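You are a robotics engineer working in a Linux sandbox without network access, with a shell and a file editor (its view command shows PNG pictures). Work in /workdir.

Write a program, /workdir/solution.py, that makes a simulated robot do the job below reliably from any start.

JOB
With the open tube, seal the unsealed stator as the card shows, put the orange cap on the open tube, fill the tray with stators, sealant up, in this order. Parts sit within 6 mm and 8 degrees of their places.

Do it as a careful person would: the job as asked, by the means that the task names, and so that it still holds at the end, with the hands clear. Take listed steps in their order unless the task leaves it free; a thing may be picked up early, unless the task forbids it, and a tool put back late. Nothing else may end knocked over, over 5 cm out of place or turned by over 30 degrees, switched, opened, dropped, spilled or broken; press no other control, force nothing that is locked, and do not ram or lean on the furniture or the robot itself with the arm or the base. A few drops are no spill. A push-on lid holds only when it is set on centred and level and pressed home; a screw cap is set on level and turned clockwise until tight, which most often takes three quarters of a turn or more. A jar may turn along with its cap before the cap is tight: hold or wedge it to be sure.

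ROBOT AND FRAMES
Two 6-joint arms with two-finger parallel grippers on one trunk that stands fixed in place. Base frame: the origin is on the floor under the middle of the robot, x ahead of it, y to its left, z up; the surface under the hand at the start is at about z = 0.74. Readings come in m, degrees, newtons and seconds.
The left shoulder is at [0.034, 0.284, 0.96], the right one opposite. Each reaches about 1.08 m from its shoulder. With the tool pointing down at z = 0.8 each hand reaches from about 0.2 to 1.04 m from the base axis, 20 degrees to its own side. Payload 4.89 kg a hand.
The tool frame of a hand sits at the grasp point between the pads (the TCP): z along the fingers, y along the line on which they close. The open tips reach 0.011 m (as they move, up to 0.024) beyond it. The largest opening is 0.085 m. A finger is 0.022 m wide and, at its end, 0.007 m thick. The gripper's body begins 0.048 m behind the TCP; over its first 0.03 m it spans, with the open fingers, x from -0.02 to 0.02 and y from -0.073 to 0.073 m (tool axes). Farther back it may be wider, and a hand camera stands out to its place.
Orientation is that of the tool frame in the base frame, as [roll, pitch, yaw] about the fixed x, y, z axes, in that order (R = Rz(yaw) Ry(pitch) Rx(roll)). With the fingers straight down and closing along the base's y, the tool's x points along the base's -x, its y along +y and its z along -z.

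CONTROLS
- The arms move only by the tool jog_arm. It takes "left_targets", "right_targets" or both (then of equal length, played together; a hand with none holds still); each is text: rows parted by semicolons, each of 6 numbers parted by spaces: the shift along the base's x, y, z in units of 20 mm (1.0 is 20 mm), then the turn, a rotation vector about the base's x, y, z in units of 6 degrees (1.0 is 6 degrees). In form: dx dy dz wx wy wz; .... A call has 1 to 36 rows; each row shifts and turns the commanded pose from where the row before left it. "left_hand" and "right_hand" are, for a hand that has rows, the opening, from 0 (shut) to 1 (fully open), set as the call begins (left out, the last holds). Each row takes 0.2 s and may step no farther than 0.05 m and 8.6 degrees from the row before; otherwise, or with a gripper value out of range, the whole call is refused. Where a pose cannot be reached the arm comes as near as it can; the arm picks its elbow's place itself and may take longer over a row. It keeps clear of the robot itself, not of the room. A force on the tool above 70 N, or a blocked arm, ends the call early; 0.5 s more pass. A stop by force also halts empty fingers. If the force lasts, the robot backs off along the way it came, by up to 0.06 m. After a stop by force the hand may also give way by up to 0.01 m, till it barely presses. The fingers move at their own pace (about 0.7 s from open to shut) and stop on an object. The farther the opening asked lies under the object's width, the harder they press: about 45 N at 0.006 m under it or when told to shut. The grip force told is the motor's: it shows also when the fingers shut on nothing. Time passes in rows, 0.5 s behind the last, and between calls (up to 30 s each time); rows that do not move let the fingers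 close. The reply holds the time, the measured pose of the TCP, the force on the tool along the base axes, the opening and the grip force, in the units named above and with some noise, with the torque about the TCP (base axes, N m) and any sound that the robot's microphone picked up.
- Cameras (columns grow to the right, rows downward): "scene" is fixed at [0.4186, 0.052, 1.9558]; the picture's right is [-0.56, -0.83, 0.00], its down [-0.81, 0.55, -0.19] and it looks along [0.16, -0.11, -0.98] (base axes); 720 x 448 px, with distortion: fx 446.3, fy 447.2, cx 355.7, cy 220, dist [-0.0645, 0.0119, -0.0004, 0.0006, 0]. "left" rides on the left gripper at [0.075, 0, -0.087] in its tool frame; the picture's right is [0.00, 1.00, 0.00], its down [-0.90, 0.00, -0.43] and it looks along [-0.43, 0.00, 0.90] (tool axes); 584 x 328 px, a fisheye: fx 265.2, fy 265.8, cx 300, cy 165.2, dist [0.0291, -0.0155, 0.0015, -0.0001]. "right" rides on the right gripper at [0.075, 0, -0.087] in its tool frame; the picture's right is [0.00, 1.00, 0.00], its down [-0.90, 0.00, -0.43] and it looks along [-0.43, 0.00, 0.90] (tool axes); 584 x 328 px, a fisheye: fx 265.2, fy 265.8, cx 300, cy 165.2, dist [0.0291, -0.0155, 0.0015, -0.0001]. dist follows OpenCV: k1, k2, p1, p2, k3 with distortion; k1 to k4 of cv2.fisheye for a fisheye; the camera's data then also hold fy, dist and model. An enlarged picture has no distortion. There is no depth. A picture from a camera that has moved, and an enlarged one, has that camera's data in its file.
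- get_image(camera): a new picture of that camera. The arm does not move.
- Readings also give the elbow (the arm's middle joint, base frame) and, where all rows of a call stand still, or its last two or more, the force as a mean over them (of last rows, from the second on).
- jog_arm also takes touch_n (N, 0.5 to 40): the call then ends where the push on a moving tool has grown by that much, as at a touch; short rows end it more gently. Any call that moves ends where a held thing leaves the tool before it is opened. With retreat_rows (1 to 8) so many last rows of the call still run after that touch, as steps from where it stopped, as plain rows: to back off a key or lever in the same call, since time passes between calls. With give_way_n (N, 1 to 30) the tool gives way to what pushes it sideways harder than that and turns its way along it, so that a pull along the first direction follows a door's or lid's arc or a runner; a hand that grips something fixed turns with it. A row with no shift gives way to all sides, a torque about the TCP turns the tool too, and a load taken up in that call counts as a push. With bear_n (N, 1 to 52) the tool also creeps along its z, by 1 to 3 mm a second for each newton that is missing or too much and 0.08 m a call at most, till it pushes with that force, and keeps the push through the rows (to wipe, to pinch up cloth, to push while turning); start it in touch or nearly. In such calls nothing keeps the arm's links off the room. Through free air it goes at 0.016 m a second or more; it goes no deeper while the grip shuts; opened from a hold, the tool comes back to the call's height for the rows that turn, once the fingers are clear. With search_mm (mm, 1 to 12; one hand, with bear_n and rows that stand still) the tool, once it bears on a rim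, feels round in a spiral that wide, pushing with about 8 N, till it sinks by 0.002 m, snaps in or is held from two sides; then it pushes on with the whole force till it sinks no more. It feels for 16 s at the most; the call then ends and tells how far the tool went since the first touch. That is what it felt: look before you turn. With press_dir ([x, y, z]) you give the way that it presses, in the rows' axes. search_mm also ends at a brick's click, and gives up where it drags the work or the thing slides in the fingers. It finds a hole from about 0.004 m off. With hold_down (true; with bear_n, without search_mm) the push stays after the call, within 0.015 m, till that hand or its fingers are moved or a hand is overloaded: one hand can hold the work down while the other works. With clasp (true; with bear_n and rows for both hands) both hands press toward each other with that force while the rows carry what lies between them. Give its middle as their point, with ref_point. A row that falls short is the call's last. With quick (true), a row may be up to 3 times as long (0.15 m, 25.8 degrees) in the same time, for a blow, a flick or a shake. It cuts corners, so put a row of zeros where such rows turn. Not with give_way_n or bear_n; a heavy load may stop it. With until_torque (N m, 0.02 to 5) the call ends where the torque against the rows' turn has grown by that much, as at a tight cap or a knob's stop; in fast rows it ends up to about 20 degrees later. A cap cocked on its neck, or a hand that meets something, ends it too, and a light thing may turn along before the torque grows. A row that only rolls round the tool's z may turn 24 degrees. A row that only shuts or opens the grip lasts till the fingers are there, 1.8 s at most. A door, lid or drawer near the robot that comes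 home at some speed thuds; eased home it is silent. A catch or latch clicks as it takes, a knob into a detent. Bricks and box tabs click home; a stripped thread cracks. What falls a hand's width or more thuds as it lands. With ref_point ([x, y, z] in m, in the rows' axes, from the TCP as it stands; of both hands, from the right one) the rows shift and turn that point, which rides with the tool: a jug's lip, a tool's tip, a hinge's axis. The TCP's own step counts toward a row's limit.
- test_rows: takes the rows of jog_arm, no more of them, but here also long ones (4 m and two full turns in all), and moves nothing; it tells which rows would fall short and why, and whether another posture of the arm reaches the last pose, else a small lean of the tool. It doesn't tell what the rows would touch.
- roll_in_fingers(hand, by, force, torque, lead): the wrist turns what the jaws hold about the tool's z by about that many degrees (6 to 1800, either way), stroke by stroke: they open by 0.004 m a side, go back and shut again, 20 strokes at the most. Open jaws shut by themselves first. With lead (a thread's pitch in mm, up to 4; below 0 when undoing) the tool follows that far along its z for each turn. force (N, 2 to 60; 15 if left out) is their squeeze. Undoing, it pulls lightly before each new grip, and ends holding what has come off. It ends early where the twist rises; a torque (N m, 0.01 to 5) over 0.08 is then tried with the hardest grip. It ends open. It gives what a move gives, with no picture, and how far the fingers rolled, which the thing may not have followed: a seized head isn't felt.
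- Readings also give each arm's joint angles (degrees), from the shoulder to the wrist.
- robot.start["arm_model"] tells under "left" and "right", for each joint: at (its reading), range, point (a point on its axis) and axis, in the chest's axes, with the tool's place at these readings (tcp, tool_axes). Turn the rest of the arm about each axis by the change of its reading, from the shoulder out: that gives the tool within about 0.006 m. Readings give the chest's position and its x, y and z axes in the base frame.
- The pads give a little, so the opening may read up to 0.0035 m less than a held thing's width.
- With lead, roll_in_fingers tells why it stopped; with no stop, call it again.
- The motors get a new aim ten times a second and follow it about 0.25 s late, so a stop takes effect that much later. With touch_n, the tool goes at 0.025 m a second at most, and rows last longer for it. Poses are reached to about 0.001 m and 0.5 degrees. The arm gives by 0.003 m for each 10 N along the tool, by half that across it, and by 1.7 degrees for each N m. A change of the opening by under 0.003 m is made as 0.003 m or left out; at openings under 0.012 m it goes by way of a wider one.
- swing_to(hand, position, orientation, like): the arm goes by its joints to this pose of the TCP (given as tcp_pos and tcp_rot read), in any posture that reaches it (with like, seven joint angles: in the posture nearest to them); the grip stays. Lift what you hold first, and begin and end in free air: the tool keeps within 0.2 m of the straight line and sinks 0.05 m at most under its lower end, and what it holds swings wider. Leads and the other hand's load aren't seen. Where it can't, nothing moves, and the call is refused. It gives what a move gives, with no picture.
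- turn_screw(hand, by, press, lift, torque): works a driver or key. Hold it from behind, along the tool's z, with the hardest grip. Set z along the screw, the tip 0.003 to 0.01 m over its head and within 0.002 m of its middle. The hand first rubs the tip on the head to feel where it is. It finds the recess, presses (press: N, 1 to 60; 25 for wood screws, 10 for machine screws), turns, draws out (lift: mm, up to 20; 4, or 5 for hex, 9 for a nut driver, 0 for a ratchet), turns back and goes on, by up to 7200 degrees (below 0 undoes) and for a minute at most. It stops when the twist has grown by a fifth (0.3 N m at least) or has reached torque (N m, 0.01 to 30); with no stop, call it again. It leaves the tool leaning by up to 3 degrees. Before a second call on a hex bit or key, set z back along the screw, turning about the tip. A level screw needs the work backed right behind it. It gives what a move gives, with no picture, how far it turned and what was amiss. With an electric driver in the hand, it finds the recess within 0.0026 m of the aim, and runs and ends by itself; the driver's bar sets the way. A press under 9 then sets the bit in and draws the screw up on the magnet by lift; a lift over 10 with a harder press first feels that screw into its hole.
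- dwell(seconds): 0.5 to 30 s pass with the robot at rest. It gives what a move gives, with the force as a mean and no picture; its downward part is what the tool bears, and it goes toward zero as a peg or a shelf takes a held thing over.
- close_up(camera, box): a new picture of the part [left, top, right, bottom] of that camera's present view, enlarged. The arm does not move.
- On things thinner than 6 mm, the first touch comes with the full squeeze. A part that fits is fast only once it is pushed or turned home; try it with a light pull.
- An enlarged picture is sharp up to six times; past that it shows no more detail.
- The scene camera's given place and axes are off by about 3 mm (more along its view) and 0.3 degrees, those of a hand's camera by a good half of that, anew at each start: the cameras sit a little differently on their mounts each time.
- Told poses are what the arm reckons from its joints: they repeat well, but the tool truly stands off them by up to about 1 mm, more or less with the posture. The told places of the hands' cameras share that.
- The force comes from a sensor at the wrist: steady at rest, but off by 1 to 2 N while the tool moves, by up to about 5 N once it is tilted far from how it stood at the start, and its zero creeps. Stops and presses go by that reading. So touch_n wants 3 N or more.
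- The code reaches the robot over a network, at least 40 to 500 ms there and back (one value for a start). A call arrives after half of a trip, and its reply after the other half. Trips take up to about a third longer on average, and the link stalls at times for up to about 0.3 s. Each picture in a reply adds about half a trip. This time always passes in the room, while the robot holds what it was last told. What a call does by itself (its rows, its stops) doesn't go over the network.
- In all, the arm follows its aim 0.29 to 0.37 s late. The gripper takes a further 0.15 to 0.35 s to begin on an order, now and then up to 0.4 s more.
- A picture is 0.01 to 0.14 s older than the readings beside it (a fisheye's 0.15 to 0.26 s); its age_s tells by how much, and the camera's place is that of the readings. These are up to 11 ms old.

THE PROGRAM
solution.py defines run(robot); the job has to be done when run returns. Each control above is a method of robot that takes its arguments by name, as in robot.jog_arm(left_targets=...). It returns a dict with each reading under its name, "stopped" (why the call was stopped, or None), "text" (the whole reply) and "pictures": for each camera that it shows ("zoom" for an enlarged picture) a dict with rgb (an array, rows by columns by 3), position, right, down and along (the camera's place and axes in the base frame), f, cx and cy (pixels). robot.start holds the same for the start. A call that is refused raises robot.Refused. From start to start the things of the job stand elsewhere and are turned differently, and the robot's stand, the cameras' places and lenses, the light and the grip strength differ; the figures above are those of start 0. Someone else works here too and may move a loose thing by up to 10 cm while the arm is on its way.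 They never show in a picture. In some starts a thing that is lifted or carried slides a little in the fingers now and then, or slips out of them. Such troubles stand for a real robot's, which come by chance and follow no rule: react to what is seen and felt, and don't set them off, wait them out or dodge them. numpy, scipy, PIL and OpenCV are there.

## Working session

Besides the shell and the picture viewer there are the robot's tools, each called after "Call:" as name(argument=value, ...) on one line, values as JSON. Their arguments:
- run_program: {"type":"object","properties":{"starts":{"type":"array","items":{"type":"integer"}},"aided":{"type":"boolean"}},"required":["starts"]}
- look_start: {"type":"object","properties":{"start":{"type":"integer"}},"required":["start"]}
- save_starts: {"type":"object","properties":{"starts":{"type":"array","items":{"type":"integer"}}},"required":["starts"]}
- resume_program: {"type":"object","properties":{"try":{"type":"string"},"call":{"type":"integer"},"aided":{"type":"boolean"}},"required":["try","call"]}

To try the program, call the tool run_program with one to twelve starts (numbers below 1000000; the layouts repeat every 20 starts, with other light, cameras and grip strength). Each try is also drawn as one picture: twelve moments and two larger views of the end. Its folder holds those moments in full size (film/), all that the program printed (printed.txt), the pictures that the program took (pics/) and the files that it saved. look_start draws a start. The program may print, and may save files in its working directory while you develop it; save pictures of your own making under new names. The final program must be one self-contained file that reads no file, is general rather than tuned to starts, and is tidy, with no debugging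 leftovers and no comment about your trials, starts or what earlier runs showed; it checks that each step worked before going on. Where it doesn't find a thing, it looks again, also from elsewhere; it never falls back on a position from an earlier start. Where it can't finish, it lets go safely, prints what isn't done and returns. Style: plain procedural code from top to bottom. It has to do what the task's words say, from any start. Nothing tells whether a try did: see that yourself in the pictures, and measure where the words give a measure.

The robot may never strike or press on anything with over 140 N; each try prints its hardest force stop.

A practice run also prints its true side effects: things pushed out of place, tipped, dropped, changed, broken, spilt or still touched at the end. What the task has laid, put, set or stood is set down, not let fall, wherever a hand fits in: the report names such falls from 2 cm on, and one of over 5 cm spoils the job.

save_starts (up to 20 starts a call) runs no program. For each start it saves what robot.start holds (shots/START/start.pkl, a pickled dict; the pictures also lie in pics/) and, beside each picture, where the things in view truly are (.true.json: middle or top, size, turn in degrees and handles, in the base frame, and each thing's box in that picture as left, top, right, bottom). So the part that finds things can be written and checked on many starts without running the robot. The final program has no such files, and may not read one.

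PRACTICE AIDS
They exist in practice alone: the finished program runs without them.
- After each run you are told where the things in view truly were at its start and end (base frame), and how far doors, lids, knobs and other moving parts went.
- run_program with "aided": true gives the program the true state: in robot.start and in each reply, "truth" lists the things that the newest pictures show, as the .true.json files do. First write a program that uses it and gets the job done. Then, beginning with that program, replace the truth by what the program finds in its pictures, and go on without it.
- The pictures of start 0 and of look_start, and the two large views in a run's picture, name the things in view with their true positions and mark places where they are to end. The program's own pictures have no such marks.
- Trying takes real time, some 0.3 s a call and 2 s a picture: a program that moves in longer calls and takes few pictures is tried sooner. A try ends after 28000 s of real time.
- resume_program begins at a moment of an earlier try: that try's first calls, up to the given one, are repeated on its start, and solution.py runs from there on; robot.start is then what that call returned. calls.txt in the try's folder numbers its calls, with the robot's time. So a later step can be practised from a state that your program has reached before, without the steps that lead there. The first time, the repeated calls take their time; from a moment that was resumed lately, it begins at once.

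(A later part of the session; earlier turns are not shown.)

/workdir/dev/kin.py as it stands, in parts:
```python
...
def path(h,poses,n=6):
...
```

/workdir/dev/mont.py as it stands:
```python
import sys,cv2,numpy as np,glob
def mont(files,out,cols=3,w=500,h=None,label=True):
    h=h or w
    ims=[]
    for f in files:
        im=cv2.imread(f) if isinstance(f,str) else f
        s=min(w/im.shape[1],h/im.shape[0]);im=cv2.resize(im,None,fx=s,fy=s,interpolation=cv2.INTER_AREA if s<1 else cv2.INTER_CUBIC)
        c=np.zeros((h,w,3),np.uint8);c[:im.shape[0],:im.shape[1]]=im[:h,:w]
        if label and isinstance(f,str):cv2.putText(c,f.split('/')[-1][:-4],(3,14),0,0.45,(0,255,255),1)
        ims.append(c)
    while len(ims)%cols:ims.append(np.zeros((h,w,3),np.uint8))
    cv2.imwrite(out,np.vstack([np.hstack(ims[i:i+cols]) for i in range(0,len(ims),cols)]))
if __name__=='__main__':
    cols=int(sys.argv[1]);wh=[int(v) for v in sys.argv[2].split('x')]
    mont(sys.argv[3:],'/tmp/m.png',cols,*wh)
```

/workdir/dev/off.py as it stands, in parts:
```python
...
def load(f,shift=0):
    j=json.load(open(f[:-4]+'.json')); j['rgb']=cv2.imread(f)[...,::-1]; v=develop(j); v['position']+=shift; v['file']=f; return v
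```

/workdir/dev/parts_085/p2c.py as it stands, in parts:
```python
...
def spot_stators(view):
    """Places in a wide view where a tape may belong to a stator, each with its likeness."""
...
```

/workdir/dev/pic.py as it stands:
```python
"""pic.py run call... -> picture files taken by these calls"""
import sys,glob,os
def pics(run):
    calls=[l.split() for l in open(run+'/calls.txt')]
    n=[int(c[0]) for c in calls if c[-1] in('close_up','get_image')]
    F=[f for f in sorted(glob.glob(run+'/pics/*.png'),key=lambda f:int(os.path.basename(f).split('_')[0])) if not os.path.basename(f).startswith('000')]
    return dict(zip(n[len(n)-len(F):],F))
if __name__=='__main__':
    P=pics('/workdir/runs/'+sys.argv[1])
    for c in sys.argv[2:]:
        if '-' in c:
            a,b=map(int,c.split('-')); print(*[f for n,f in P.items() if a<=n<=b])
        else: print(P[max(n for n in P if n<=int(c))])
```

Call:
run_program(starts=[166,167,168,169,170,171,172,173,175,176,178,179], aided=false)

```text
start 166: the program ran to its end; ended at 1091 s after 604 calls; force stops 0; side effects: none; picture: runs/085_start166/film.png
truly, at the start (base frame, m): open tube middle [0.41, 0.069, 0.75], turned -96.0 degrees; unsealed stator middle [0.403, -0.126, 0.753], turned -79.0 degrees; taped stator middle [0.395, 0.28, 0.753], turned 133.0 degrees; taped stator middle [0.545, 0.286, 0.753], turned -89.0 degrees; taped stator middle [0.677, 0.311, 0.753], turned 55.0 degrees; taped stator middle [0.422, 0.401, 0.753], turned 105.0 degrees; taped stator middle [0.557, 0.463, 0.753], turned -25.0 degrees; taped stator middle [0.753, 0.47, 0.753], turned -110.0 degrees; taped stator middle [0.495, -0.419, 0.753], turned 8.0 degrees; taped stator middle [0.6, -0.346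, 0.753], turned 3.0 degrees; taped stator middle [0.722, -0.38, 0.753], turned -1.0 degrees; taped stator middle [0.376, -0.471, 0.753], turned -45.0 degrees; taped stator middle [0.624, -0.482, 0.753], turned -87.0 degrees; batch stator tray middle [0.66, -0.03, 0.758], turned 0.0 degrees; orange cap middle [0.353, -0.233, 0.76], turned -100.0 degrees; sealing card middle [0.97, -0.061, 0.873], turned -88.0 degrees
truly, at the end (base frame, m): open tube middle [0.41, 0.072, 0.75], turned -96.0 degrees; taped stator middle [0.539, -0.195, 0.754], turned -12.0 degrees; unsealed stator middle [0.661, -0.085, 0.754], turned -79.0 degrees; taped stator middle [0.782, 0.023, 0.754], turned 133.0 degrees; taped stator middle [0.781, 0.133, 0.754], turned -89.0 degrees; taped stator middle [0.54, 0.024, 0.754], turned 48.0 degrees; taped stator middle [0.659, 0.023, 0.754], turned 104.0 degrees; taped stator middle [0.66, 0.135, 0.754], turned -114.0 degrees; taped stator middle [0.542, 0.135, 0.754], turned -109.0 degrees; taped stator middle [0.78, -0.086, 0.754], turned 9.0 degrees; taped stator middle [0.778, -0.198, 0.754], turned 4.0 degrees; taped stator middle [0.66, -0.197, 0.754], turned 89.0 degrees; taped stator middle [0.538, -0.086, 0.754], turned -45.0 degrees; yellow plug middle [0.385, 0.63, 0.746], turned 90.0 degrees; green plug middle [0.45, 0.64, 0.746], turned 90.0 degrees; white plug middle [0.515, 0.63, 0.746], turned 90.0 degrees

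start 167: the program ran to its end; ended at 1182 s after 605 calls; force stops 0; side effects: none; picture: runs/085_start167/film.png
truly, at the start (base frame, m): open tube middle [0.34, 0.035, 0.75], turned -75.0 degrees; unsealed stator middle [0.348, -0.18, 0.753], turned 48.0 degrees; taped stator middle [0.332, 0.181, 0.753], turned -89.0 degrees; taped stator middle [0.493, 0.156, 0.753], turned 4.0 degrees; taped stator middle [0.667, 0.18, 0.753], turned -159.0 degrees; taped stator middle [0.374, 0.346, 0.753], turned -75.0 degrees; taped stator middle [0.567, 0.34, 0.753], turned 164.0 degrees; taped stator middle [0.725, 0.307, 0.753], turned -140.0 degrees; taped stator middle [0.342, -0.443, 0.753], turned -104.0 degrees; taped stator middle [0.536, -0.447, 0.753], turned 67.0 degrees; taped stator middle [0.743, -0.469, 0.753], turned 98.0 degrees; taped stator middle [0.373, -0.618, 0.753], turned 173.0 degrees; taped stator middle [0.552, -0.582, 0.753], turned -41.0 degrees; orange cap middle [0.396, -0.267, 0.76], turned -79.0 degrees; batch stator tray middle [0.61, -0.13, 0.758], turned 0.0 degrees; sealing card middle [0.927, -0.139, 0.873], turned -91.0 degrees
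truly, at the end (base frame, m): open tube middle [0.338, 0.038, 0.75], turned -75.0 degrees; unsealed stator middle [0.49, -0.295, 0.754], turned 48.0 degrees; taped stator middle [0.49, -0.189, 0.754], turned -88.0 degrees; taped stator middle [0.731, 0.032, 0.754], turned 49.0 degrees; taped stator middle [0.611, 0.033, 0.754], turned 110.0 degrees; taped stator middle [0.609, -0.077, 0.754], turned -74.0 degrees; taped stator middle [0.491, -0.076, 0.754], turned 164.0 degrees; taped stator middle [0.492, 0.033, 0.754], turned -140.0 degrees; taped stator middle [0.609, -0.185, 0.754], turned -105.0 degrees; taped stator middle [0.733, -0.297, 0.754], turned 67.0 degrees; taped stator middle [0.73, -0.077, 0.754], turned 99.0 degrees; taped stator middle [0.73, -0.185, 0.754], turned 172.0 degrees; taped stator middle [0.61, -0.298, 0.754], turned 49.0 degrees; green plug middle [0.4, 0.54, 0.746], turned 90.0 degrees; white plug middle [0.465, 0.53, 0.746], turned 90.0 degrees; yellow plug middle [0.335, 0.53, 0.746], turned 90.0 degrees

start 168: the program ran to its end; ended at 1106 s after 636 calls; force stops 0; side effects: none; picture: runs/085_start168/film.png
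truly, at the start (base frame, m): open tube middle [0.472, 0.139, 0.75], turned -91.0 degrees; unsealed stator middle [0.49, -0.016, 0.753], turned -9.0 degrees; taped stator middle [0.452, 0.353, 0.753], turned -11.0 degrees; taped stator middle [0.675, 0.318, 0.753], turned -103.0 degrees; taped stator middle [0.802, 0.371, 0.753], turned 157.0 degrees; taped stator middle [0.535, 0.532, 0.753], turned 177.0 degrees; taped stator middle [0.564, 0.339, 0.753], turned -14.0 degrees; taped stator middle [0.809, 0.53, 0.753], turned -39.0 degrees; taped stator middle [0.477, -0.244, 0.753], turned 18.0 degrees; taped stator middle [0.594, -0.312, 0.753], turned -4.0 degrees; taped stator middle [0.862, -0.399, 0.753], turned -4.0 degrees; taped stator middle [0.539, -0.512, 0.753], turned -177.0 degrees; taped stator middle [0.736, -0.429, 0.753], turned 100.0 degrees; orange cap middle [0.442, -0.167, 0.76], turned -95.0 degrees; batch stator tray middle [0.76, 0.02, 0.758], turned 0.0 degrees
truly, at the end (base frame, m): open tube middle [0.472, 0.145, 0.75], turned -92.0 degrees; taped stator middle [0.638, -0.145, 0.754], turned 24.0 degrees; unsealed stator middle [0.757, -0.035, 0.754], turned -10.0 degrees; taped stator middle [0.76, 0.074, 0.754], turned -11.0 degrees; taped stator middle [0.878, 0.185, 0.754], turned -103.0 degrees; taped stator middle [0.761, 0.183, 0.754], turned 59.0 degrees; taped stator middle [0.641, 0.074, 0.754], turned 176.0 degrees; taped stator middle [0.879, 0.074, 0.754], turned -14.0 degrees; taped stator middle [0.642, 0.183, 0.754], turned -39.0 degrees; taped stator middle [0.639, -0.036, 0.754], turned 20.0 degrees; taped stator middle [0.877, -0.147, 0.754], turned -4.0 degrees; taped stator middle [0.759, -0.146, 0.754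], turned 25.0 degrees; taped stator middle [0.878, -0.036, 0.754], turned 3.0 degrees; yellow plug middle [0.485, 0.68, 0.746], turned 90.0 degrees; green plug middle [0.55, 0.69, 0.746], turned 90.0 degrees; white plug middle [0.615, 0.68, 0.746], turned 90.0 degrees

start 169: the program ran to its end; ended at 1176 s after 674 calls; force stops 0; side effects: none; picture: runs/085_start169/film.png
truly, at the start (base frame, m): open tube middle [0.512, -0.038, 0.75], turned -94.0 degrees; unsealed stator middle [0.475, -0.209, 0.753], turned -6.0 degrees; taped stator middle [0.466, 0.17, 0.753], turned 156.0 degrees; taped stator middle [0.732, 0.193, 0.753], turned 83.0 degrees; taped stator middle [0.844, 0.175, 0.753], turned -168.0 degrees; taped stator middle [0.591, 0.422, 0.753], turned -73.0 degrees; taped stator middle [0.611, 0.236, 0.753], turned 7.0 degrees; taped stator middle [0.757, 0.334, 0.753], turned -118.0 degrees; taped stator middle [0.481, -0.449, 0.753], turned -73.0 degrees; taped stator middle [0.61, -0.424, 0.753], turned -83.0 degrees; taped stator middle [0.776, -0.44, 0.753], turned -111.0 degrees; taped stator middle [0.497, -0.608, 0.753], turned 111.0 degrees; taped stator middle [0.681, -0.61, 0.753], turned 152.0 degrees; orange cap middle [0.471, -0.343, 0.76], turned -98.0 degrees; white plug middle [0.615, 0.53, 0.746], turned 90.0 degrees; batch stator tray middle [0.76, -0.13, 0.758], turned 0.0 degrees
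truly, at the end (base frame, m): open tube middle [0.512, -0.035, 0.75], turned 86.0 degrees; taped stator middle [0.641, -0.3, 0.754], turned 111.0 degrees; unsealed stator middle [0.758, -0.189, 0.754], turned -8.0 degrees; taped stator middle [0.759, -0.081, 0.754], turned 157.0 degrees; taped stator middle [0.877, 0.03, 0.754], turned 78.0 degrees; taped stator middle [0.639, -0.191, 0.754], turned -168.0 degrees; taped stator middle [0.639, -0.083, 0.754], turned -71.0 degrees; taped stator middle [0.757, 0.03, 0.754], turned -82.0 degrees; taped stator middle [0.638, 0.029, 0.754], turned -113.0 degrees; taped stator middle [0.879, -0.077, 0.754], turned -73.0 degrees; taped stator middle [0.76, -0.301, 0.754], turned 37.0 degrees; taped stator middle [0.879, -0.298, 0.754], turned -111.0 degrees; taped stator middle [0.879, -0.189, 0.754], turned 78.0 degrees; yellow plug middle [0.485, 0.53, 0.746], turned 90.0 degrees; green plug middle [0.55, 0.54, 0.746], turned 90.0 degrees; white plug middle [0.615, 0.53, 0.746], turned 90.0 degrees

start 170: the program ran to its end; ended at 1421 s after 878 calls; force stops 0; side effects: none; picture: runs/085_start170/film.png
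truly, at the start (base frame, m): open tube middle [0.467, 0.065, 0.75], turned -87.0 degrees; unsealed stator middle [0.482, -0.117, 0.753], turned 143.0 degrees; taped stator middle [0.496, 0.238, 0.753], turned 106.0 degrees; taped stator middle [0.616, 0.21, 0.753], turned -86.0 degrees; taped stator middle [0.893, 0.222, 0.753], turned -7.0 degrees; taped stator middle [0.583, 0.469, 0.753], turned 114.0 degrees; taped stator middle [0.738, 0.255, 0.753], turned 90.0 degrees; taped stator middle [0.752, 0.421, 0.753], turned 119.0 degrees; taped stator middle [0.508, -0.392, 0.753], turned -14.0 degrees; taped stator middle [0.628, -0.395, 0.753], turned 7.0 degrees; taped stator middle [0.868, -0.436, 0.753], turned 124.0 degrees; taped stator middle [0.488, -0.605, 0.753], turned 159.0 degrees; taped stator middle [0.647, -0.543, 0.753], turned -173.0 degrees; orange cap middle [0.458, -0.242, 0.76], turned -91.0 degrees; batch stator tray middle [0.76, -0.08, 0.758], turned 0.0 degrees; white plug middle [0.615, 0.58, 0.746], turned 90.0 degrees
truly, at the end (base frame, m): open tube middle [0.466, 0.067, 0.75], turned -87.0 degrees; unsealed stator middle [0.759, -0.134, 0.754], turned 144.0 degrees; taped stator middle [0.638, 0.083, 0.754], turned 106.0 degrees; taped stator middle [0.88, 0.085, 0.754], turned -56.0 degrees; taped stator middle [0.639, -0.025, 0.754], turned -9.0 degrees; taped stator middle [0.583, 0.469, 0.753], turned 114.0 degrees; taped stator middle [0.759, 0.085, 0.754], turned 0.0 degrees; taped stator middle [0.761, -0.026, 0.754], turned 119.0 degrees; taped stator middle [0.638, -0.133, 0.754], turned -14.0 degrees; taped stator middle [0.88, -0.245, 0.754], turned 9.0 degrees; taped stator middle [0.76, -0.244, 0.754], turned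 -146.0 degrees; taped stator middle [0.641, -0.243, 0.754], turned -142.0 degrees; taped stator middle [0.879, -0.135, 0.754], turned -99.0 degrees; yellow plug middle [0.485, 0.58, 0.746], turned 90.0 degrees; green plug middle [0.55, 0.59, 0.746], turned 90.0 degrees; white plug middle [0.615, 0.58, 0.746], turned 90.0 degrees
Not done: filling the tray (only 11 stators are seated).

start 171: the program ran to its end; ended at 1108 s after 661 calls; force stops 0; side effects: none; picture: runs/085_start171/film.png
truly, at the start (base frame, m): open tube middle [0.465, 0.062, 0.75], turned -83.0 degrees; unsealed stator middle [0.429, -0.094, 0.753], turned 7.0 degrees; taped stator middle [0.476, 0.249, 0.753], turned -127.0 degrees; taped stator middle [0.618, 0.217, 0.753], turned -90.0 degrees; taped stator middle [0.836, 0.236, 0.753], turned 152.0 degrees; taped stator middle [0.442, 0.38, 0.753], turned 77.0 degrees; taped stator middle [0.65, 0.373, 0.753], turned -21.0 degrees; taped stator middle [0.779, 0.432, 0.753], turned -80.0 degrees; taped stator middle [0.496, -0.427, 0.753], turned -157.0 degrees; taped stator middle [0.618, -0.452, 0.753], turned 64.0 degrees; taped stator middle [0.783, -0.399, 0.753], turned 125.0 degrees; taped stator middle [0.483, -0.571, 0.753], turned 65.0 degrees; taped stator middle [0.769, -0.594, 0.753], turned 173.0 degrees; orange cap middle [0.481, -0.245, 0.76], turned -87.0 degrees; batch stator tray middle [0.71, -0.08, 0.758], turned 0.0 degrees; white plug middle [0.565, 0.58, 0.746], turned 90.0 degrees
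truly, at the end (base frame, m): open tube middle [0.464, 0.065, 0.75], turned -82.0 degrees; taped stator middle [0.592, -0.247, 0.754], turned 163.0 degrees; unsealed stator middle [0.59, -0.137, 0.754], turned 7.0 degrees; taped stator middle [0.711, 0.08, 0.754], turned 144.0 degrees; taped stator middle [0.829, 0.081, 0.754], turned -90.0 degrees; taped stator middle [0.831, -0.029, 0.754], turned 153.0 degrees; taped stator middle [0.709, -0.029, 0.754], turned 77.0 degrees; taped stator middle [0.591, 0.082, 0.754], turned -21.0 degrees; taped stator middle [0.589, -0.028, 0.754], turned -80.0 degrees; taped stator middle [0.83, -0.138, 0.754], turned -157.0 degrees; taped stator middle [0.71, -0.248, 0.754], turned 153.0 degrees; taped stator middle [0.831, -0.248, 0.754], turned 124.0 degrees; taped stator middle [0.71, -0.138, 0.754], turned 65.0 degrees; yellow plug middle [0.435, 0.58, 0.746], turned 90.0 degrees; green plug middle [0.5, 0.59, 0.746], turned 90.0 degrees; white plug middle [0.565, 0.58, 0.746], turned 90.0 degrees

start 172: the program ran to its end; ended at 1334 s after 666 calls; force stops 0; side effects: harm booked: stray ml (batch tube/cap, law seal: unset to 0.1371); picture: runs/085_start172/film.png
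truly, at the start (base frame, m): open tube middle [0.426, 0.008, 0.75], turned -89.0 degrees; unsealed stator middle [0.433, -0.204, 0.753], turned -146.0 degrees; taped stator middle [0.463, 0.21, 0.753], turned -66.0 degrees; taped stator middle [0.594, 0.183, 0.753], turned -100.0 degrees; taped stator middle [0.827, 0.177, 0.753], turned 31.0 degrees; taped stator middle [0.457, 0.391, 0.753], turned -16.0 degrees; taped stator middle [0.6, 0.323, 0.753], turned -106.0 degrees; taped stator middle [0.885, 0.313, 0.753], turned -88.0 degrees; taped stator middle [0.471, -0.491, 0.753], turned 171.0 degrees; taped stator middle [0.588, -0.482, 0.753], turned 18.0 degrees; taped stator middle [0.727, -0.421, 0.753], turned -7.0 degrees; taped stator middle [0.453, -0.638, 0.753], turned -162.0 degrees; taped stator middle [0.692, -0.609, 0.753], turned 163.0 degrees; orange cap middle [0.409, -0.299, 0.76], turned -93.0 degrees; batch stator tray middle [0.71, -0.13, 0.758], turned 0.0 degrees
truly, at the end (base frame, m): open tube middle [0.425, 0.011, 0.75], turned -89.0 degrees; taped stator middle [0.588, -0.298, 0.754], turned -137.0 degrees; unsealed stator middle [0.832, -0.079, 0.754], turned -136.0 degrees; taped stator middle [0.711, 0.032, 0.754], turned -157.0 degrees; taped stator middle [0.83, 0.034, 0.754], turned -98.0 degrees; taped stator middle [0.59, -0.189, 0.754], turned 31.0 degrees; taped stator middle [0.59, -0.078, 0.754], turned -12.0 degrees; taped stator middle [0.59, 0.032, 0.754], turned -106.0 degrees; taped stator middle [0.711, -0.078, 0.754], turned -89.0 degrees; taped stator middle [0.832, -0.189, 0.754], turned 169.0 degrees; taped stator middle [0.71, -0.3, 0.754], turned 108.0 degrees; taped stator middle [0.831, -0.297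, 0.754], turned 22.0 degrees; taped stator middle [0.712, -0.188, 0.754], turned -162.0 degrees; yellow plug middle [0.435, 0.53, 0.746], turned 90.0 degrees; green plug middle [0.5, 0.54, 0.746], turned 90.0 degrees; white plug middle [0.565, 0.53, 0.746], turned 90.0 degrees

start 173: the program ran to its end; ended at 1629 s after 875 calls; force stops 0; side effects: none; picture: runs/085_start173/film.png
truly, at the start (base frame, m): open tube middle [0.43, 0.095, 0.75], turned -91.0 degrees; unsealed stator middle [0.446, -0.094, 0.753], turned -39.0 degrees; taped stator middle [0.454, 0.278, 0.753], turned -150.0 degrees; taped stator middle [0.637, 0.293, 0.753], turned -74.0 degrees; taped stator middle [0.766, 0.28, 0.753], turned -153.0 degrees; taped stator middle [0.437, 0.476, 0.753], turned 117.0 degrees; taped stator middle [0.59, 0.484, 0.753], turned -113.0 degrees; taped stator middle [0.765, 0.416, 0.753], turned -48.0 degrees; taped stator middle [0.48, -0.34, 0.753], turned 17.0 degrees; taped stator middle [0.608, -0.35, 0.753], turned 11.0 degrees; taped stator middle [0.8, -0.408, 0.753], turned 158.0 degrees; taped stator middle [0.466, -0.514, 0.753], turned -116.0 degrees; taped stator middle [0.625, -0.5, 0.753], turned 54.0 degrees; orange cap middle [0.4, -0.211, 0.76], turned -95.0 degrees; batch stator tray middle [0.71, -0.03, 0.758], turned 0.0 degrees; white plug middle [0.565, 0.63, 0.746], turned 90.0 degrees
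truly, at the end (base frame, m): open tube middle [0.43, 0.097, 0.75], turned 89.0 degrees; unsealed stator middle [0.588, -0.085, 0.754], turned -38.0 degrees; taped stator middle [0.707, 0.024, 0.754], turned -150.0 degrees; taped stator middle [0.707, 0.133, 0.754], turned -164.0 degrees; taped stator middle [0.828, 0.135, 0.754], turned -152.0 degrees; taped stator middle [0.437, 0.476, 0.753], turned 117.0 degrees; taped stator middle [0.826, 0.025, 0.754], turned -113.0 degrees; taped stator middle [0.587, 0.134, 0.754], turned -45.0 degrees; taped stator middle [0.709, -0.196, 0.754], turned 111.0 degrees; taped stator middle [0.828, -0.197, 0.754], turned 11.0 degrees; taped stator middle [0.829, -0.086, 0.754], turned 158.0 degrees; taped stator middle [0.709, -0.085, 0.754], turned -72.0 degrees; taped stator middle [0.588, -0.197, 0.754], turned 28.0 degrees; yellow plug middle [0.435, 0.63, 0.746], turned 90.0 degrees; green plug middle [0.5, 0.64, 0.746], turned 90.0 degrees; white plug middle [0.565, 0.63, 0.746], turned 90.0 degrees
Not done: filling the tray (only 11 stators are seated).

start 175: the program ran to its end; ended at 1337 s after 664 calls; force stops 0; side effects: none; picture: runs/085_start175/film.png
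truly, at the start (base frame, m): open tube middle [0.457, 0.067, 0.75], turned -82.0 degrees; unsealed stator middle [0.461, -0.132, 0.753], turned 179.0 degrees; taped stator middle [0.489, 0.246, 0.753], turned -10.0 degrees; taped stator middle [0.6, 0.214, 0.753], turned -88.0 degrees; taped stator middle [0.869, 0.251, 0.753], turned -71.0 degrees; taped stator middle [0.471, 0.416, 0.753], turned -163.0 degrees; taped stator middle [0.636, 0.439, 0.753], turned 149.0 degrees; taped stator middle [0.786, 0.409, 0.753], turned -114.0 degrees; taped stator middle [0.404, -0.43, 0.753], turned -54.0 degrees; taped stator middle [0.66, -0.378, 0.753], turned -173.0 degrees; taped stator middle [0.725, -0.525, 0.753], turned -81.0 degrees; taped stator middle [0.412, -0.545, 0.753], turned -2.0 degrees; taped stator middle [0.607, -0.521, 0.753], turned -135.0 degrees; orange cap middle [0.475, -0.24, 0.76], turned -86.0 degrees; batch stator tray middle [0.71, -0.08, 0.758], turned 0.0 degrees
truly, at the end (base frame, m): open tube middle [0.456, 0.07, 0.75], turned -82.0 degrees; unsealed stator middle [0.592, -0.245, 0.754], turned 179.0 degrees; taped stator middle [0.711, 0.084, 0.754], turned -99.0 degrees; taped stator middle [0.83, 0.083, 0.754], turned -88.0 degrees; taped stator middle [0.831, -0.027, 0.754], turned -71.0 degrees; taped stator middle [0.591, -0.027, 0.754], turned -163.0 degrees; taped stator middle [0.709, -0.027, 0.754], turned 149.0 degrees; taped stator middle [0.59, 0.084, 0.754], turned -113.0 degrees; taped stator middle [0.711, -0.133, 0.754], turned -55.0 degrees; taped stator middle [0.832, -0.243, 0.754], turned -172.0 degrees; taped stator middle [0.709, -0.246, 0.754], turned 9.0 degrees; taped stator middle [0.59, -0.13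, 0.754], turned -1.0 degrees; taped stator middle [0.83, -0.133, 0.754], turned -135.0 degrees; yellow plug middle [0.435, 0.58, 0.746], turned 90.0 degrees; green plug middle [0.5, 0.59, 0.746], turned 90.0 degrees; white plug middle [0.565, 0.58, 0.746], turned 90.0 degrees

start 176: the program ran to its end; ended at 1148 s after 612 calls; force stops 0; side effects: none; picture: runs/085_start176/film.png
truly, at the start (base frame, m): open tube middle [0.431, 0.009, 0.75], turned -88.0 degrees; unsealed stator middle [0.392, -0.171, 0.753], turned 87.0 degrees; taped stator middle [0.404, 0.177, 0.753], turned 107.0 degrees; taped stator middle [0.608, 0.188, 0.753], turned -145.0 degrees; taped stator middle [0.811, 0.195, 0.753], turned 154.0 degrees; taped stator middle [0.408, 0.346, 0.753], turned -159.0 degrees; taped stator middle [0.567, 0.338, 0.753], turned -91.0 degrees; taped stator middle [0.676, 0.37, 0.753], turned 154.0 degrees; taped stator middle [0.453, -0.438, 0.753], turned -174.0 degrees; taped stator middle [0.585, -0.456, 0.753], turned 98.0 degrees; taped stator middle [0.727, -0.485, 0.753], turned 89.0 degrees; taped stator middle [0.396, -0.592, 0.753], turned -42.0 degrees; taped stator middle [0.585, -0.59, 0.753], turned -150.0 degrees; orange cap middle [0.42, -0.299, 0.76], turned -92.0 degrees; batch stator tray middle [0.66, -0.13, 0.758], turned 0.0 degrees
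truly, at the end (base frame, m): open tube middle [0.425, 0.011, 0.75], turned -88.0 degrees; taped stator middle [0.544, -0.297, 0.754], turned -151.0 degrees; unsealed stator middle [0.783, -0.077, 0.754], turned 87.0 degrees; taped stator middle [0.661, -0.08, 0.754], turned 107.0 degrees; taped stator middle [0.782, 0.031, 0.754], turned -139.0 degrees; taped stator middle [0.543, -0.19, 0.754], turned 154.0 degrees; taped stator middle [0.543, -0.079, 0.754], turned -158.0 degrees; taped stator middle [0.661, 0.032, 0.754], turned 178.0 degrees; taped stator middle [0.543, 0.031, 0.754], turned 154.0 degrees; taped stator middle [0.784, -0.189, 0.754], turned -174.0 degrees; taped stator middle [0.783, -0.298, 0.754], turned 99.0 degrees; taped stator middle [0.661, -0.297, 0.754], turned 179.0 degrees; taped stator middle [0.662, -0.188, 0.754], turned -41.0 degrees; yellow plug middle [0.385, 0.53, 0.746], turned 90.0 degrees; green plug middle [0.45, 0.54, 0.746], turned 90.0 degrees; white plug middle [0.515, 0.53, 0.746], turned 90.0 degrees

start 178: the program ran to its end; ended at 982 s after 578 calls; force stops 0; side effects: none; picture: runs/085_start178/film.png
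truly, at the start (base frame, m): open tube middle [0.479, -0.047, 0.75], turned -79.0 degrees; unsealed stator middle [0.484, -0.21, 0.753], turned 2.0 degrees; taped stator middle [0.481, 0.118, 0.753], turned 177.0 degrees; taped stator middle [0.588, 0.111, 0.753], turned -95.0 degrees; taped stator middle [0.881, 0.123, 0.753], turned -32.0 degrees; taped stator middle [0.566, 0.34, 0.753], turned 45.0 degrees; taped stator middle [0.706, 0.218, 0.753], turned 154.0 degrees; taped stator middle [0.952, 0.251, 0.753], turned 143.0 degrees; taped stator middle [0.531, -0.509, 0.753], turned -120.0 degrees; taped stator middle [0.653, -0.507, 0.753], turned 8.0 degrees; taped stator middle [0.776, -0.487, 0.753], turned 138.0 degrees; taped stator middle [0.518, -0.658, 0.753], turned -65.0 degrees; taped stator middle [0.719, -0.649, 0.753], turned -155.0 degrees; orange cap middle [0.513, -0.353, 0.76], turned -83.0 degrees; batch stator tray middle [0.76, -0.18, 0.758], turned 0.0 degrees; white plug middle [0.615, 0.48, 0.746], turned 90.0 degrees
truly, at the end (base frame, m): open tube middle [0.479, -0.044, 0.75], turned -79.0 degrees; taped stator middle [0.641, -0.345, 0.754], turned -155.0 degrees; unsealed stator middle [0.88, -0.126, 0.754], turned 2.0 degrees; taped stator middle [0.881, -0.013, 0.754], turned 177.0 degrees; taped stator middle [0.641, -0.016, 0.754], turned -65.0 degrees; taped stator middle [0.759, -0.125, 0.754], turned -32.0 degrees; taped stator middle [0.639, -0.126, 0.754], turned 45.0 degrees; taped stator middle [0.76, -0.016, 0.754], turned 64.0 degrees; taped stator middle [0.641, -0.238, 0.754], turned 144.0 degrees; taped stator middle [0.882, -0.235, 0.754], turned -121.0 degrees; taped stator middle [0.76, -0.347, 0.754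], turned 99.0 degrees; taped stator middle [0.882, -0.346, 0.754], turned 139.0 degrees; taped stator middle [0.761, -0.236, 0.754], turned -65.0 degrees; yellow plug middle [0.485, 0.48, 0.746], turned 90.0 degrees; green plug middle [0.55, 0.49, 0.746], turned 90.0 degrees; white plug middle [0.615, 0.48, 0.746], turned 90.0 degrees

start 179: the program ran to its end; ended at 1093 s after 661 calls; force stops 0; side effects: none; picture: runs/085_start179/film.png
truly, at the start (base frame, m): open tube middle [0.422, 0.09, 0.75], turned -83.0 degrees; unsealed stator middle [0.395, -0.102, 0.753], turned 30.0 degrees; taped stator middle [0.415, 0.3, 0.753], turned -53.0 degrees; taped stator middle [0.53, 0.276, 0.753], turned -88.0 degrees; taped stator middle [0.649, 0.275, 0.753], turned 66.0 degrees; taped stator middle [0.414, 0.46, 0.753], turned -156.0 degrees; taped stator middle [0.555, 0.39, 0.753], turned -35.0 degrees; taped stator middle [0.686, 0.441, 0.753], turned 48.0 degrees; taped stator middle [0.387, -0.32, 0.753], turned 73.0 degrees; taped stator middle [0.564, -0.337, 0.753], turned 22.0 degrees; taped stator middle [0.789, -0.371, 0.753], turned -34.0 degrees; taped stator middle [0.43, -0.488, 0.753], turned -63.0 degrees; taped stator middle [0.606, -0.493, 0.753], turned 33.0 degrees; batch stator tray middle [0.66, -0.03, 0.758], turned 0.0 degrees; orange cap middle [0.438, -0.218, 0.76], turned -87.0 degrees
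truly, at the end (base frame, m): open tube middle [0.423, 0.092, 0.75], turned -83.0 degrees; unsealed stator middle [0.538, -0.195, 0.754], turned 29.0 degrees; taped stator middle [0.542, 0.025, 0.754], turned -54.0 degrees; taped stator middle [0.664, 0.134, 0.754], turned -179.0 degrees; taped stator middle [0.785, 0.13, 0.754], turned 68.0 degrees; taped stator middle [0.664, 0.023, 0.754], turned -157.0 degrees; taped stator middle [0.543, 0.133, 0.754], turned -35.0 degrees; taped stator middle [0.782, 0.021, 0.754], turned 49.0 degrees; taped stator middle [0.661, -0.087, 0.754], turned 73.0 degrees; taped stator middle [0.782, -0.198, 0.754], turned 23.0 degrees; taped stator middle [0.539, -0.086, 0.754], turned -35.0 degrees; taped stator middle [0.781, -0.088, 0.754], turned -63.0 degrees; taped stator middle [0.659, -0.197, 0.754], turned 33.0 degrees; yellow plug middle [0.385, 0.63, 0.746], turned 90.0 degrees; green plug middle [0.45, 0.64, 0.746], turned 90.0 degrees; white plug middle [0.515, 0.63, 0.746], turned 90.0 degrees
```

```bash
cd /workdir; ls runs/085_start170 runs/085_start170/pics | head -20; ls runs/085_start170/pics | wc -l; tail -330 runs/085_start170/calls.txt | cut -c1-110 | head -150
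```

```text
runs/085_start170:
calls.txt
film
film.png
pics
printed.txt
solution.py

runs/085_start170/pics:
000_left.json
000_left.png
000_right.json
000_right.png
000_scene.json
000_scene.png
004_right.json
004_right.png
006_right.json
006_right.png
009_zoom.json
684
549 875.0 s close_up
550 878.5 s jog_arm
551 878.5 s get_image
552 881.6 s jog_arm
553 881.6 s get_image
554 885.6 s jog_arm
555 885.7 s close_up
556 891.1 s jog_arm
557 891.2 s close_up
558 893.5 s jog_arm
559 893.6 s close_up
560 897.5 s jog_arm
561 897.6 s get_image
562 900.7 s jog_arm
563 900.7 s get_image
564 904.0 s jog_arm
565 904.0 s close_up
566 906.6 s jog_arm
567 909.0 s jog_arm
568 910.3 s jog_arm
569 911.8 s jog_arm
570 914.5 s jog_arm
571 914.6 s close_up
572 916.4 s jog_arm
573 919.1 s jog_arm
574 920.8 s jog_arm
575 922.5 s jog_arm
576 922.6 s close_up
577 925.8 s jog_arm
578 925.9 s get_image
579 928.8 s jog_arm
580 928.9 s get_image
581 931.6 s jog_arm
582 931.7 s close_up
583 934.3 s jog_arm
584 936.6 s jog_arm
585 937.9 s jog_arm
586 939.4 s jog_arm
587 942.3 s jog_arm
588 942.4 s close_up
589 944.2 s jog_arm
590 946.9 s jog_arm
591 948.2 s jog_arm
592 949.9 s jog_arm
593 950.0 s close_up
594 953.5 s jog_arm
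595 953.5 s get_image
596 956.6 s jog_arm
597 956.7 s get_image
598 958.7 s jog_arm
599 958.7 s get_image
600 962.0 s jog_arm
601 962.1 s close_up
602 964.5 s jog_arm
603 964.7 s close_up
604 968.0 s jog_arm
605 968.1 s get_image
606 971.1 s jog_arm
607 971.2 s get_image
608 973.2 s jog_arm
609 973.2 s get_image
610 975.6 s jog_arm
611 975.7 s get_image
612 977.7 s jog_arm
613 977.8 s get_image
614 981.6 s jog_arm
615 981.7 s close_up
616 987.2 s jog_arm
617 987.2 s close_up
618 990.6 s jog_arm
619 990.7 s get_image
620 993.8 s jog_arm
621 993.9 s get_image
622 995.8 s jog_arm
623 995.8 s get_image
624 998.1 s jog_arm
625 998.2 s get_image
626 1000.2 s jog_arm
627 1000.3 s get_image
628 1002.4 s jog_arm
629 1002.5 s get_image
630 1006.4 s jog_arm
631 1010.7 s jog_arm
632 1010.8 s get_image
633 1011.2 s close_up
634 1012.1 s close_up
635 1013.1 s close_up
636 1014.1 s close_up
637 1015.1 s close_up
638 1019.0 s close_up
639 1024.3 s jog_arm
640 1027.8 s jog_arm
641 1027.9 s get_image
642 1028.3 s close_up
643 1029.4 s close_up
644 1030.3 s close_up
645 1031.2 s close_up
646 1035.3 s close_up
647 1036.3 s close_up
648 1040.8 s jog_arm
649 1045.2 s jog_arm
650 1045.2 s get_image
651 1048.2 s jog_arm
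652 1048.2 s get_image
653 1050.2 s jog_arm
654 1050.3 s get_image
655 1052.9 s jog_arm
656 1053.0 s get_image
657 1055.1 s jog_arm
658 1055.1 s get_image
659 1058.2 s jog_arm
660 1058.3 s get_image
661 1062.0 s jog_arm
662 1062.1 s close_up
663 1067.3 s jog_arm
664 1067.4 s close_up
665 1070.3 s jog_arm
666 1070.3 s close_up
667 1074.0 s jog_arm
668 1074.0 s get_image
669 1077.0 s jog_arm
670 1077.1 s get_image
671 1079.1 s jog_arm
672 1079.1 s get_image
673 1081.9 s jog_arm
674 1081.9 s get_image
675 1084.1 s jog_arm
676 1084.1 s get_image
677 1087.2 s jog_arm
678 1087.3 s get_image
679 1090.7 s jog_arm
680 1090.8 s close_up
681 1095.9 s jog_arm
682 1096.0 s close_up
683 1099.6 s jog_arm
684 1099.6 s get_image
685 1102.5 s jog_arm
686 1102.5 s get_image
687 1104.5 s jog_arm
688 1104.6 s get_image
689 1107.3 s jog_arm
690 1107.4 s get_image
691 1109.5 s jog_arm
692 1109.6 s get_image
693 1112.7 s jog_arm
694 1112.7 s get_image
695 1117.3 s jog_arm
696 1120.8 s jog_arm
697 1120.9 s get_image
698 1123.8 s jog_arm
```

View /workdir/runs/085_start170/film.png

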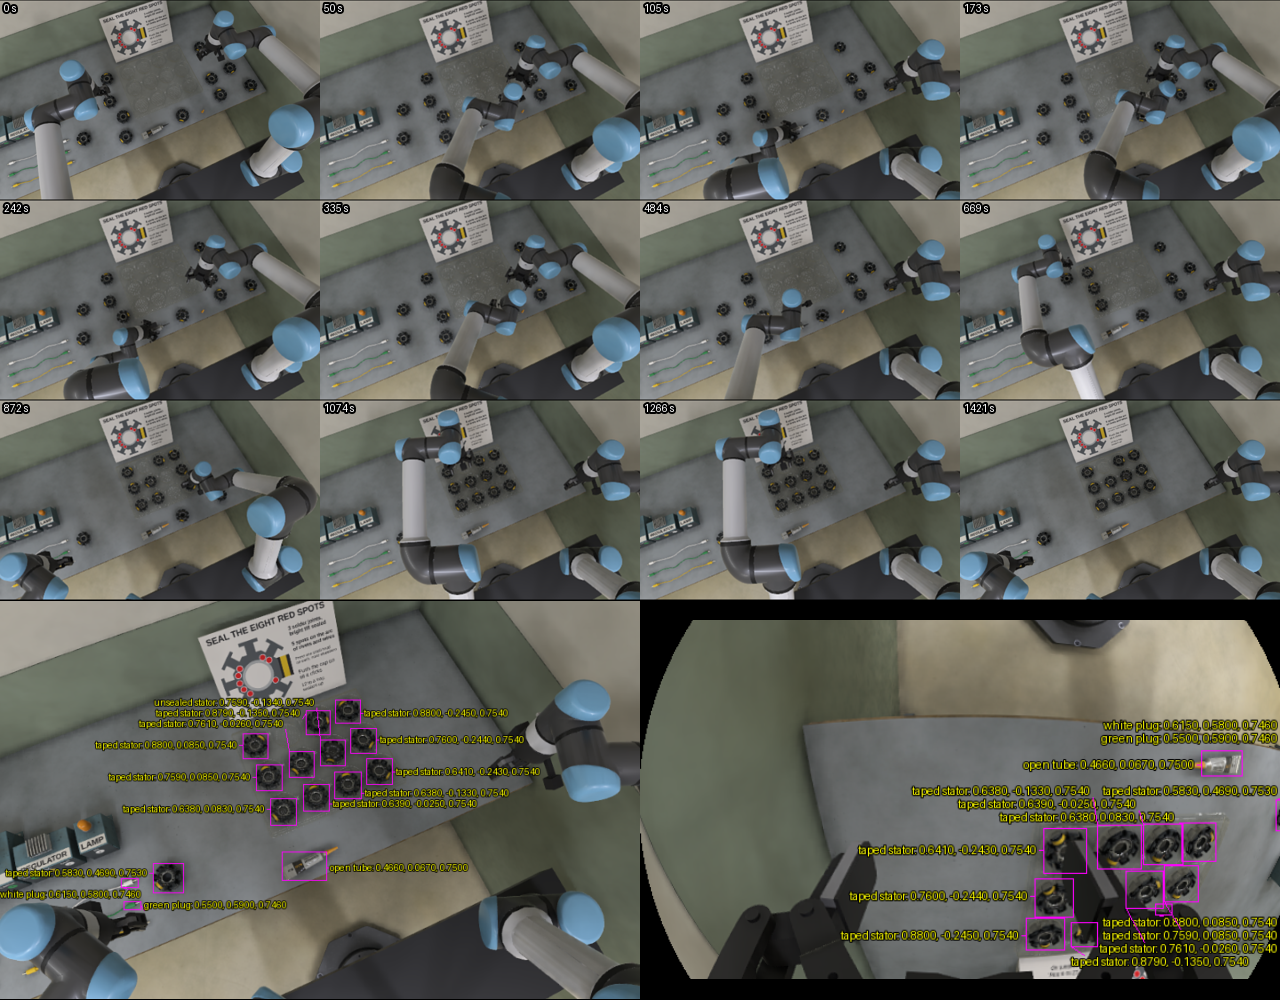

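```bash
cd /workdir && cat dev/off.py; ls runs/085_start170/pics/*.png | sed -n '215,262p' | xargs -n1 basename | tr '\n' ' '; python3 - <<'E'
exec(open('/workdir/dev/off.py').read())
import glob,os
for f in sorted(glob.glob('runs/085_start170/pics/*_left.png')):
    n=int(os.path.basename(f)[:3])
    if 640<n<700:
        v=load(f)
        r=spot_stators(v)
        print(n,np.round(v['position'],2),[(np.round(p[:2],3).tolist(),round(float(s),2)) for p,s in r if p[1]>0.2])
E
```

```text
import sys,re,json,glob,time
sys.path.insert(0,'/workdir/dev')
import numpy as np,cv2
from pic import pics
from mont import mont
np.set_printoptions(precision=4,suppress=True,linewidth=200,legacy='1.25')
for p in 'p1 p2a p2b p2c'.split(): exec(open(f'/workdir/dev/parts/{p}.py').read())
def load(f,shift=0):
    j=json.load(open(f[:-4]+'.json')); j['rgb']=cv2.imread(f)[...,::-1]; v=develop(j); v['position']+=shift; v['file']=f; return v
694_zoom.png 695_zoom.png 696_zoom.png 697_zoom.png 698_zoom.png 699_zoom.png 702_left.png 704_left.png 706_left.png 708_left.png 710_left.png 712_left.png 714_zoom.png 716_zoom.png 718_zoom.png 721_left.png 723_left.png 725_left.png 727_left.png 729_left.png 731_left.png 733_zoom.png 735_zoom.png 737_left.png 739_left.png 741_left.png 743_left.png 745_left.png 747_left.png 750_right.png 752_right.png 754_zoom.png 757_zoom.png 759_zoom.png 761_right.png 763_right.png 765_right.png 767_zoom.png 769_zoom.png 771_right.png 773_right.png 775_right.png 777_right.png 779_right.png 781_right.png 783_zoom.png 785_zoom.png 787_right.png 683 [0.66 0.03 1.17] []
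```

```bash
cd /workdir && python3 - <<'E'
exec(open('/workdir/dev/off.py').read())
import glob,os
for f in sorted(glob.glob('runs/085_start170/pics/*.png')):
    n=int(os.path.basename(f)[:3])
    if 700<n<750:
        v=load(f)
        if 'zoom' in f:
            d=v['axes'][:,2]; print(n,'zoom',np.round(v['position'],3),np.round(v['position']+d*(0.76-v['position'][2])/d[2],3)); continue
        r=spot_stators(v)
        print(n,np.round(v['position'],2),[(np.round(p[:2],3).tolist(),round(float(s),2)) for p,s in r if p[1]>0.2])
E
python3 dev/mont.py 3 584x328 runs/085_start170/pics/7{04,06,08,10,12}_left.png runs/085_start170/pics/71{4,6,8}_zoom.png
```

```text
702 [0.66 0.04 1.17] []
704 [0.56 0.17 1.17] [([0.523, 0.573], 0.3)]
706 [0.66 0.17 1.17] [([0.525, 0.58], 0.33)]
708 [0.66 0.37 1.17] []
710 [0.75 0.47 1.17] [([0.795, 0.697], 0.37)]
712 [0.74 0.17 1.17] []
714 zoom [ 0.585 -0.061  0.933] [ 0.712 -0.135  0.76 ]
716 zoom [ 0.675 -0.102  0.959] [ 0.718 -0.13   0.76 ]
718 zoom [ 0.652 -0.072  0.934] [ 0.781 -0.145  0.76 ]
721 [0.65 0.03 1.17] []
723 [0.56 0.17 1.17] [([0.523, 0.575], 0.29)]
725 [0.66 0.17 1.17] [([0.525, 0.578], 0.33)]
727 [0.66 0.37 1.17] []
729 [0.75 0.47 1.17] [([0.806, 0.693], 0.41)]
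731 [0.74 0.17 1.17] []
733 zoom [0.613 0.06  0.933] [ 0.718 -0.044  0.76 ]
735 zoom [0.673 0.062 0.936] [ 0.779 -0.044  0.76 ]
737 [0.65 0.03 1.17] []
739 [0.56 0.17 1.17] [([0.523, 0.573], 0.3)]
741 [0.66 0.17 1.17] [([0.525, 0.576], 0.33)]
743 [0.66 0.37 1.17] []
745 [0.75 0.47 1.17] [([0.806, 0.694], 0.4)]
747 [0.75 0.17 1.17] []
```

View /tmp/m.png

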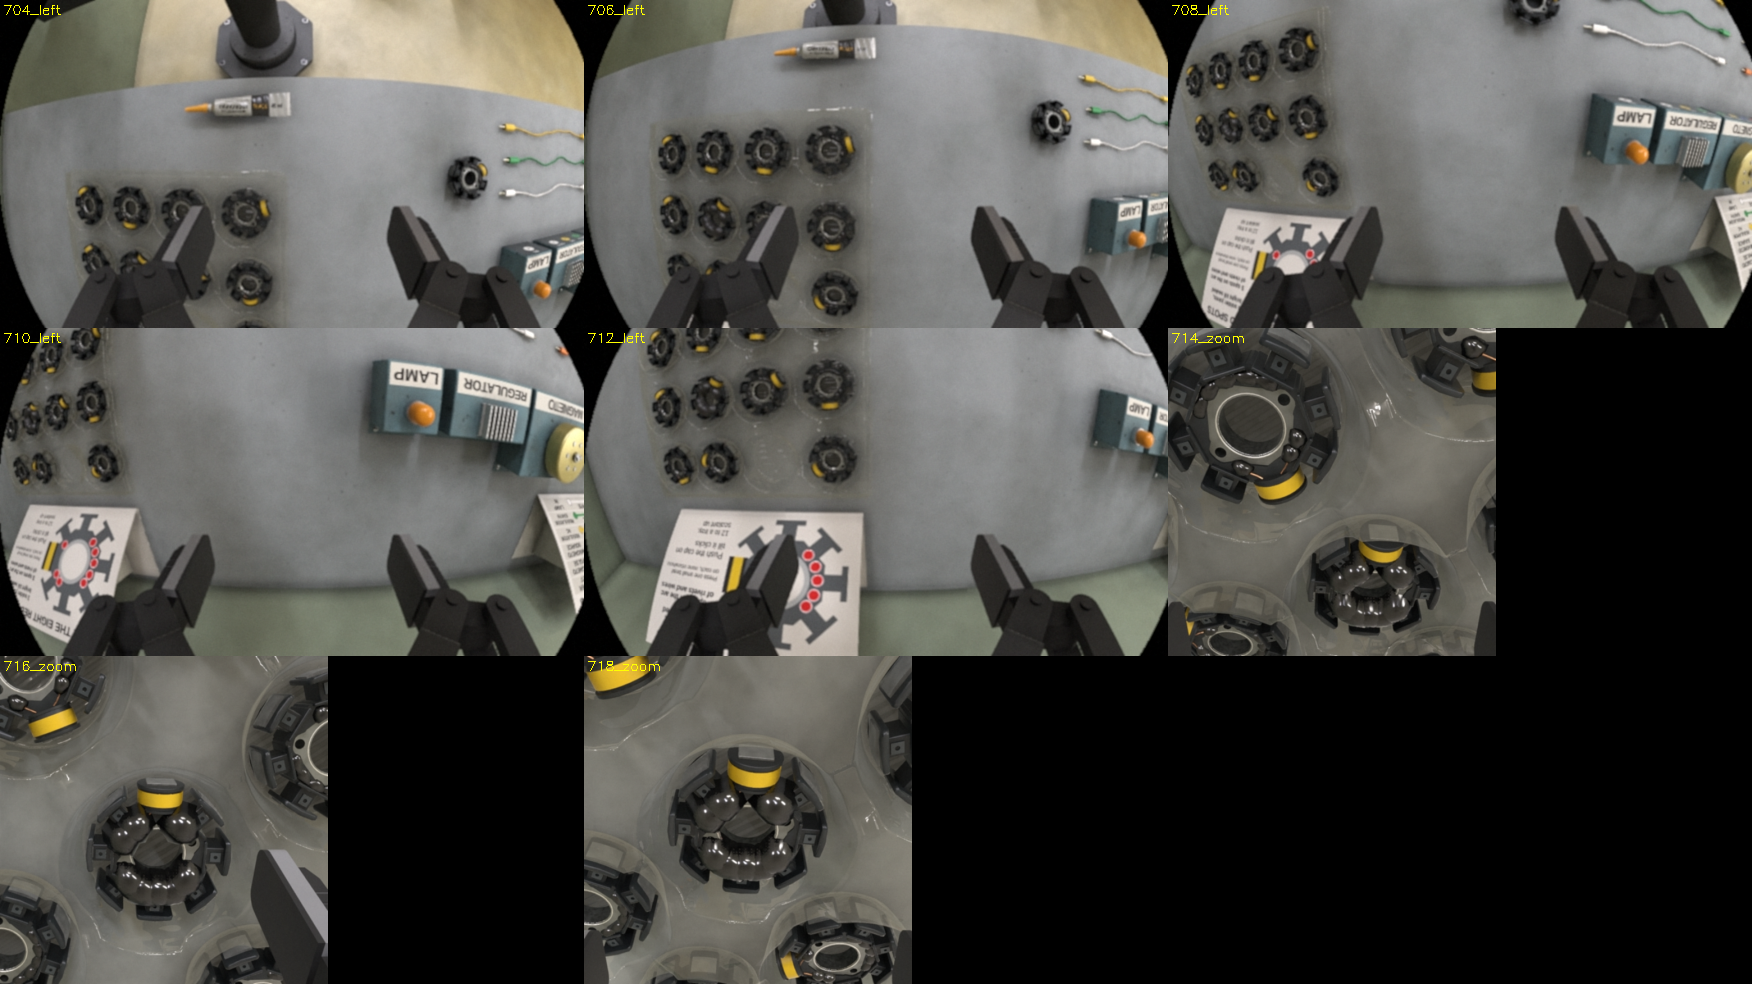

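```bash
cd /workdir && sed -n '/def next_stator/,/def take_stator/p' dev/parts_082/p3d.py; cat dev/x_survey.py; python3 - <<'E'
exec(open('/workdir/dev/off.py').read())
import glob,os
fs=sorted(glob.glob('runs/085_start173/pics/*_left.png'))[-8:-1]
for f in fs:
    v=load(f); r=spot_stators(v)
    print(f,np.round(v['position'],2),[(np.round(p[:2],3).tolist(),round(float(s),2)) for p,s in r if p[1]>0.25])
os.system('python3 dev/mont.py 3 584x328 '+' '.join(fs[:6]))
E
```

```text
def next_stator(hand, duds):
    """A stator for this hand that is not yet seated, strays on the tray first; and the places of those around it."""
    side = 1 if hand == "left" else -1
    for shift in (None, (-0.15, 0.35), (0.1, 0.35), (-0.2, 0)):
        view = see_tray(hand) if shift is None else look_down(hand, world.tray[:2] + np.multiply(shift, [1, side]))
        filled = placed(world.tray, POCKETS)[list(world.seated)]
        found = [(place, score) for place, score in spot_stators(view) if np.all(apart(filled, place) > 0.025)]
        sure = [place for place, score in found if score > 0.48]
        strays = [place for place, _ in found if on_tray(place, -0.01)]
        loose = [place for place in sure if side * (place[1] - world.tray[1] - 0.1) > 0]
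        loose.sort(key=lambda place: apart(place, world.tray))
        for place in strays + loose:
            if apart(place, BASES[hand]) < 1 and all(apart(place, dud) > 0.02 for dud in duds):
                return place, [other for other in sure + strays if apart(other, place) > 0.025]
    return None, []


def take_stator(hand, pose, yaw, tilt):

def run(robot):
    import pickle
    get_bearings(robot); park('right'); out = []
    for hand in BASES:
        for i, view in enumerate(surveys(hand)):
            out.append((hand, i, view['position'], spot_stators(view), world.readings['stopped']))
        park(hand)
    pickle.dump((world.tray, out), open('survey.pkl', 'wb'))
runs/085_start173/pics/884_left.png [0.51 0.22 1.17] [([0.471, 0.617], 0.3)]
runs/085_start173/pics/890_left.png [0.63 0.07 1.17] []
runs/085_start173/pics/892_left.png [0.51 0.22 1.17] [([0.47, 0.614], 0.3)]
runs/085_start173/pics/894_left.png [0.61 0.22 1.17] [([0.473, 0.624], 0.33)]
runs/085_start173/pics/896_left.png [0.61 0.42 1.17] []
runs/085_start173/pics/898_left.png [0.75 0.52 1.17] [([0.755, 0.741], 0.39)]
runs/085_start173/pics/900_left.png [0.75 0.22 1.17] []
```

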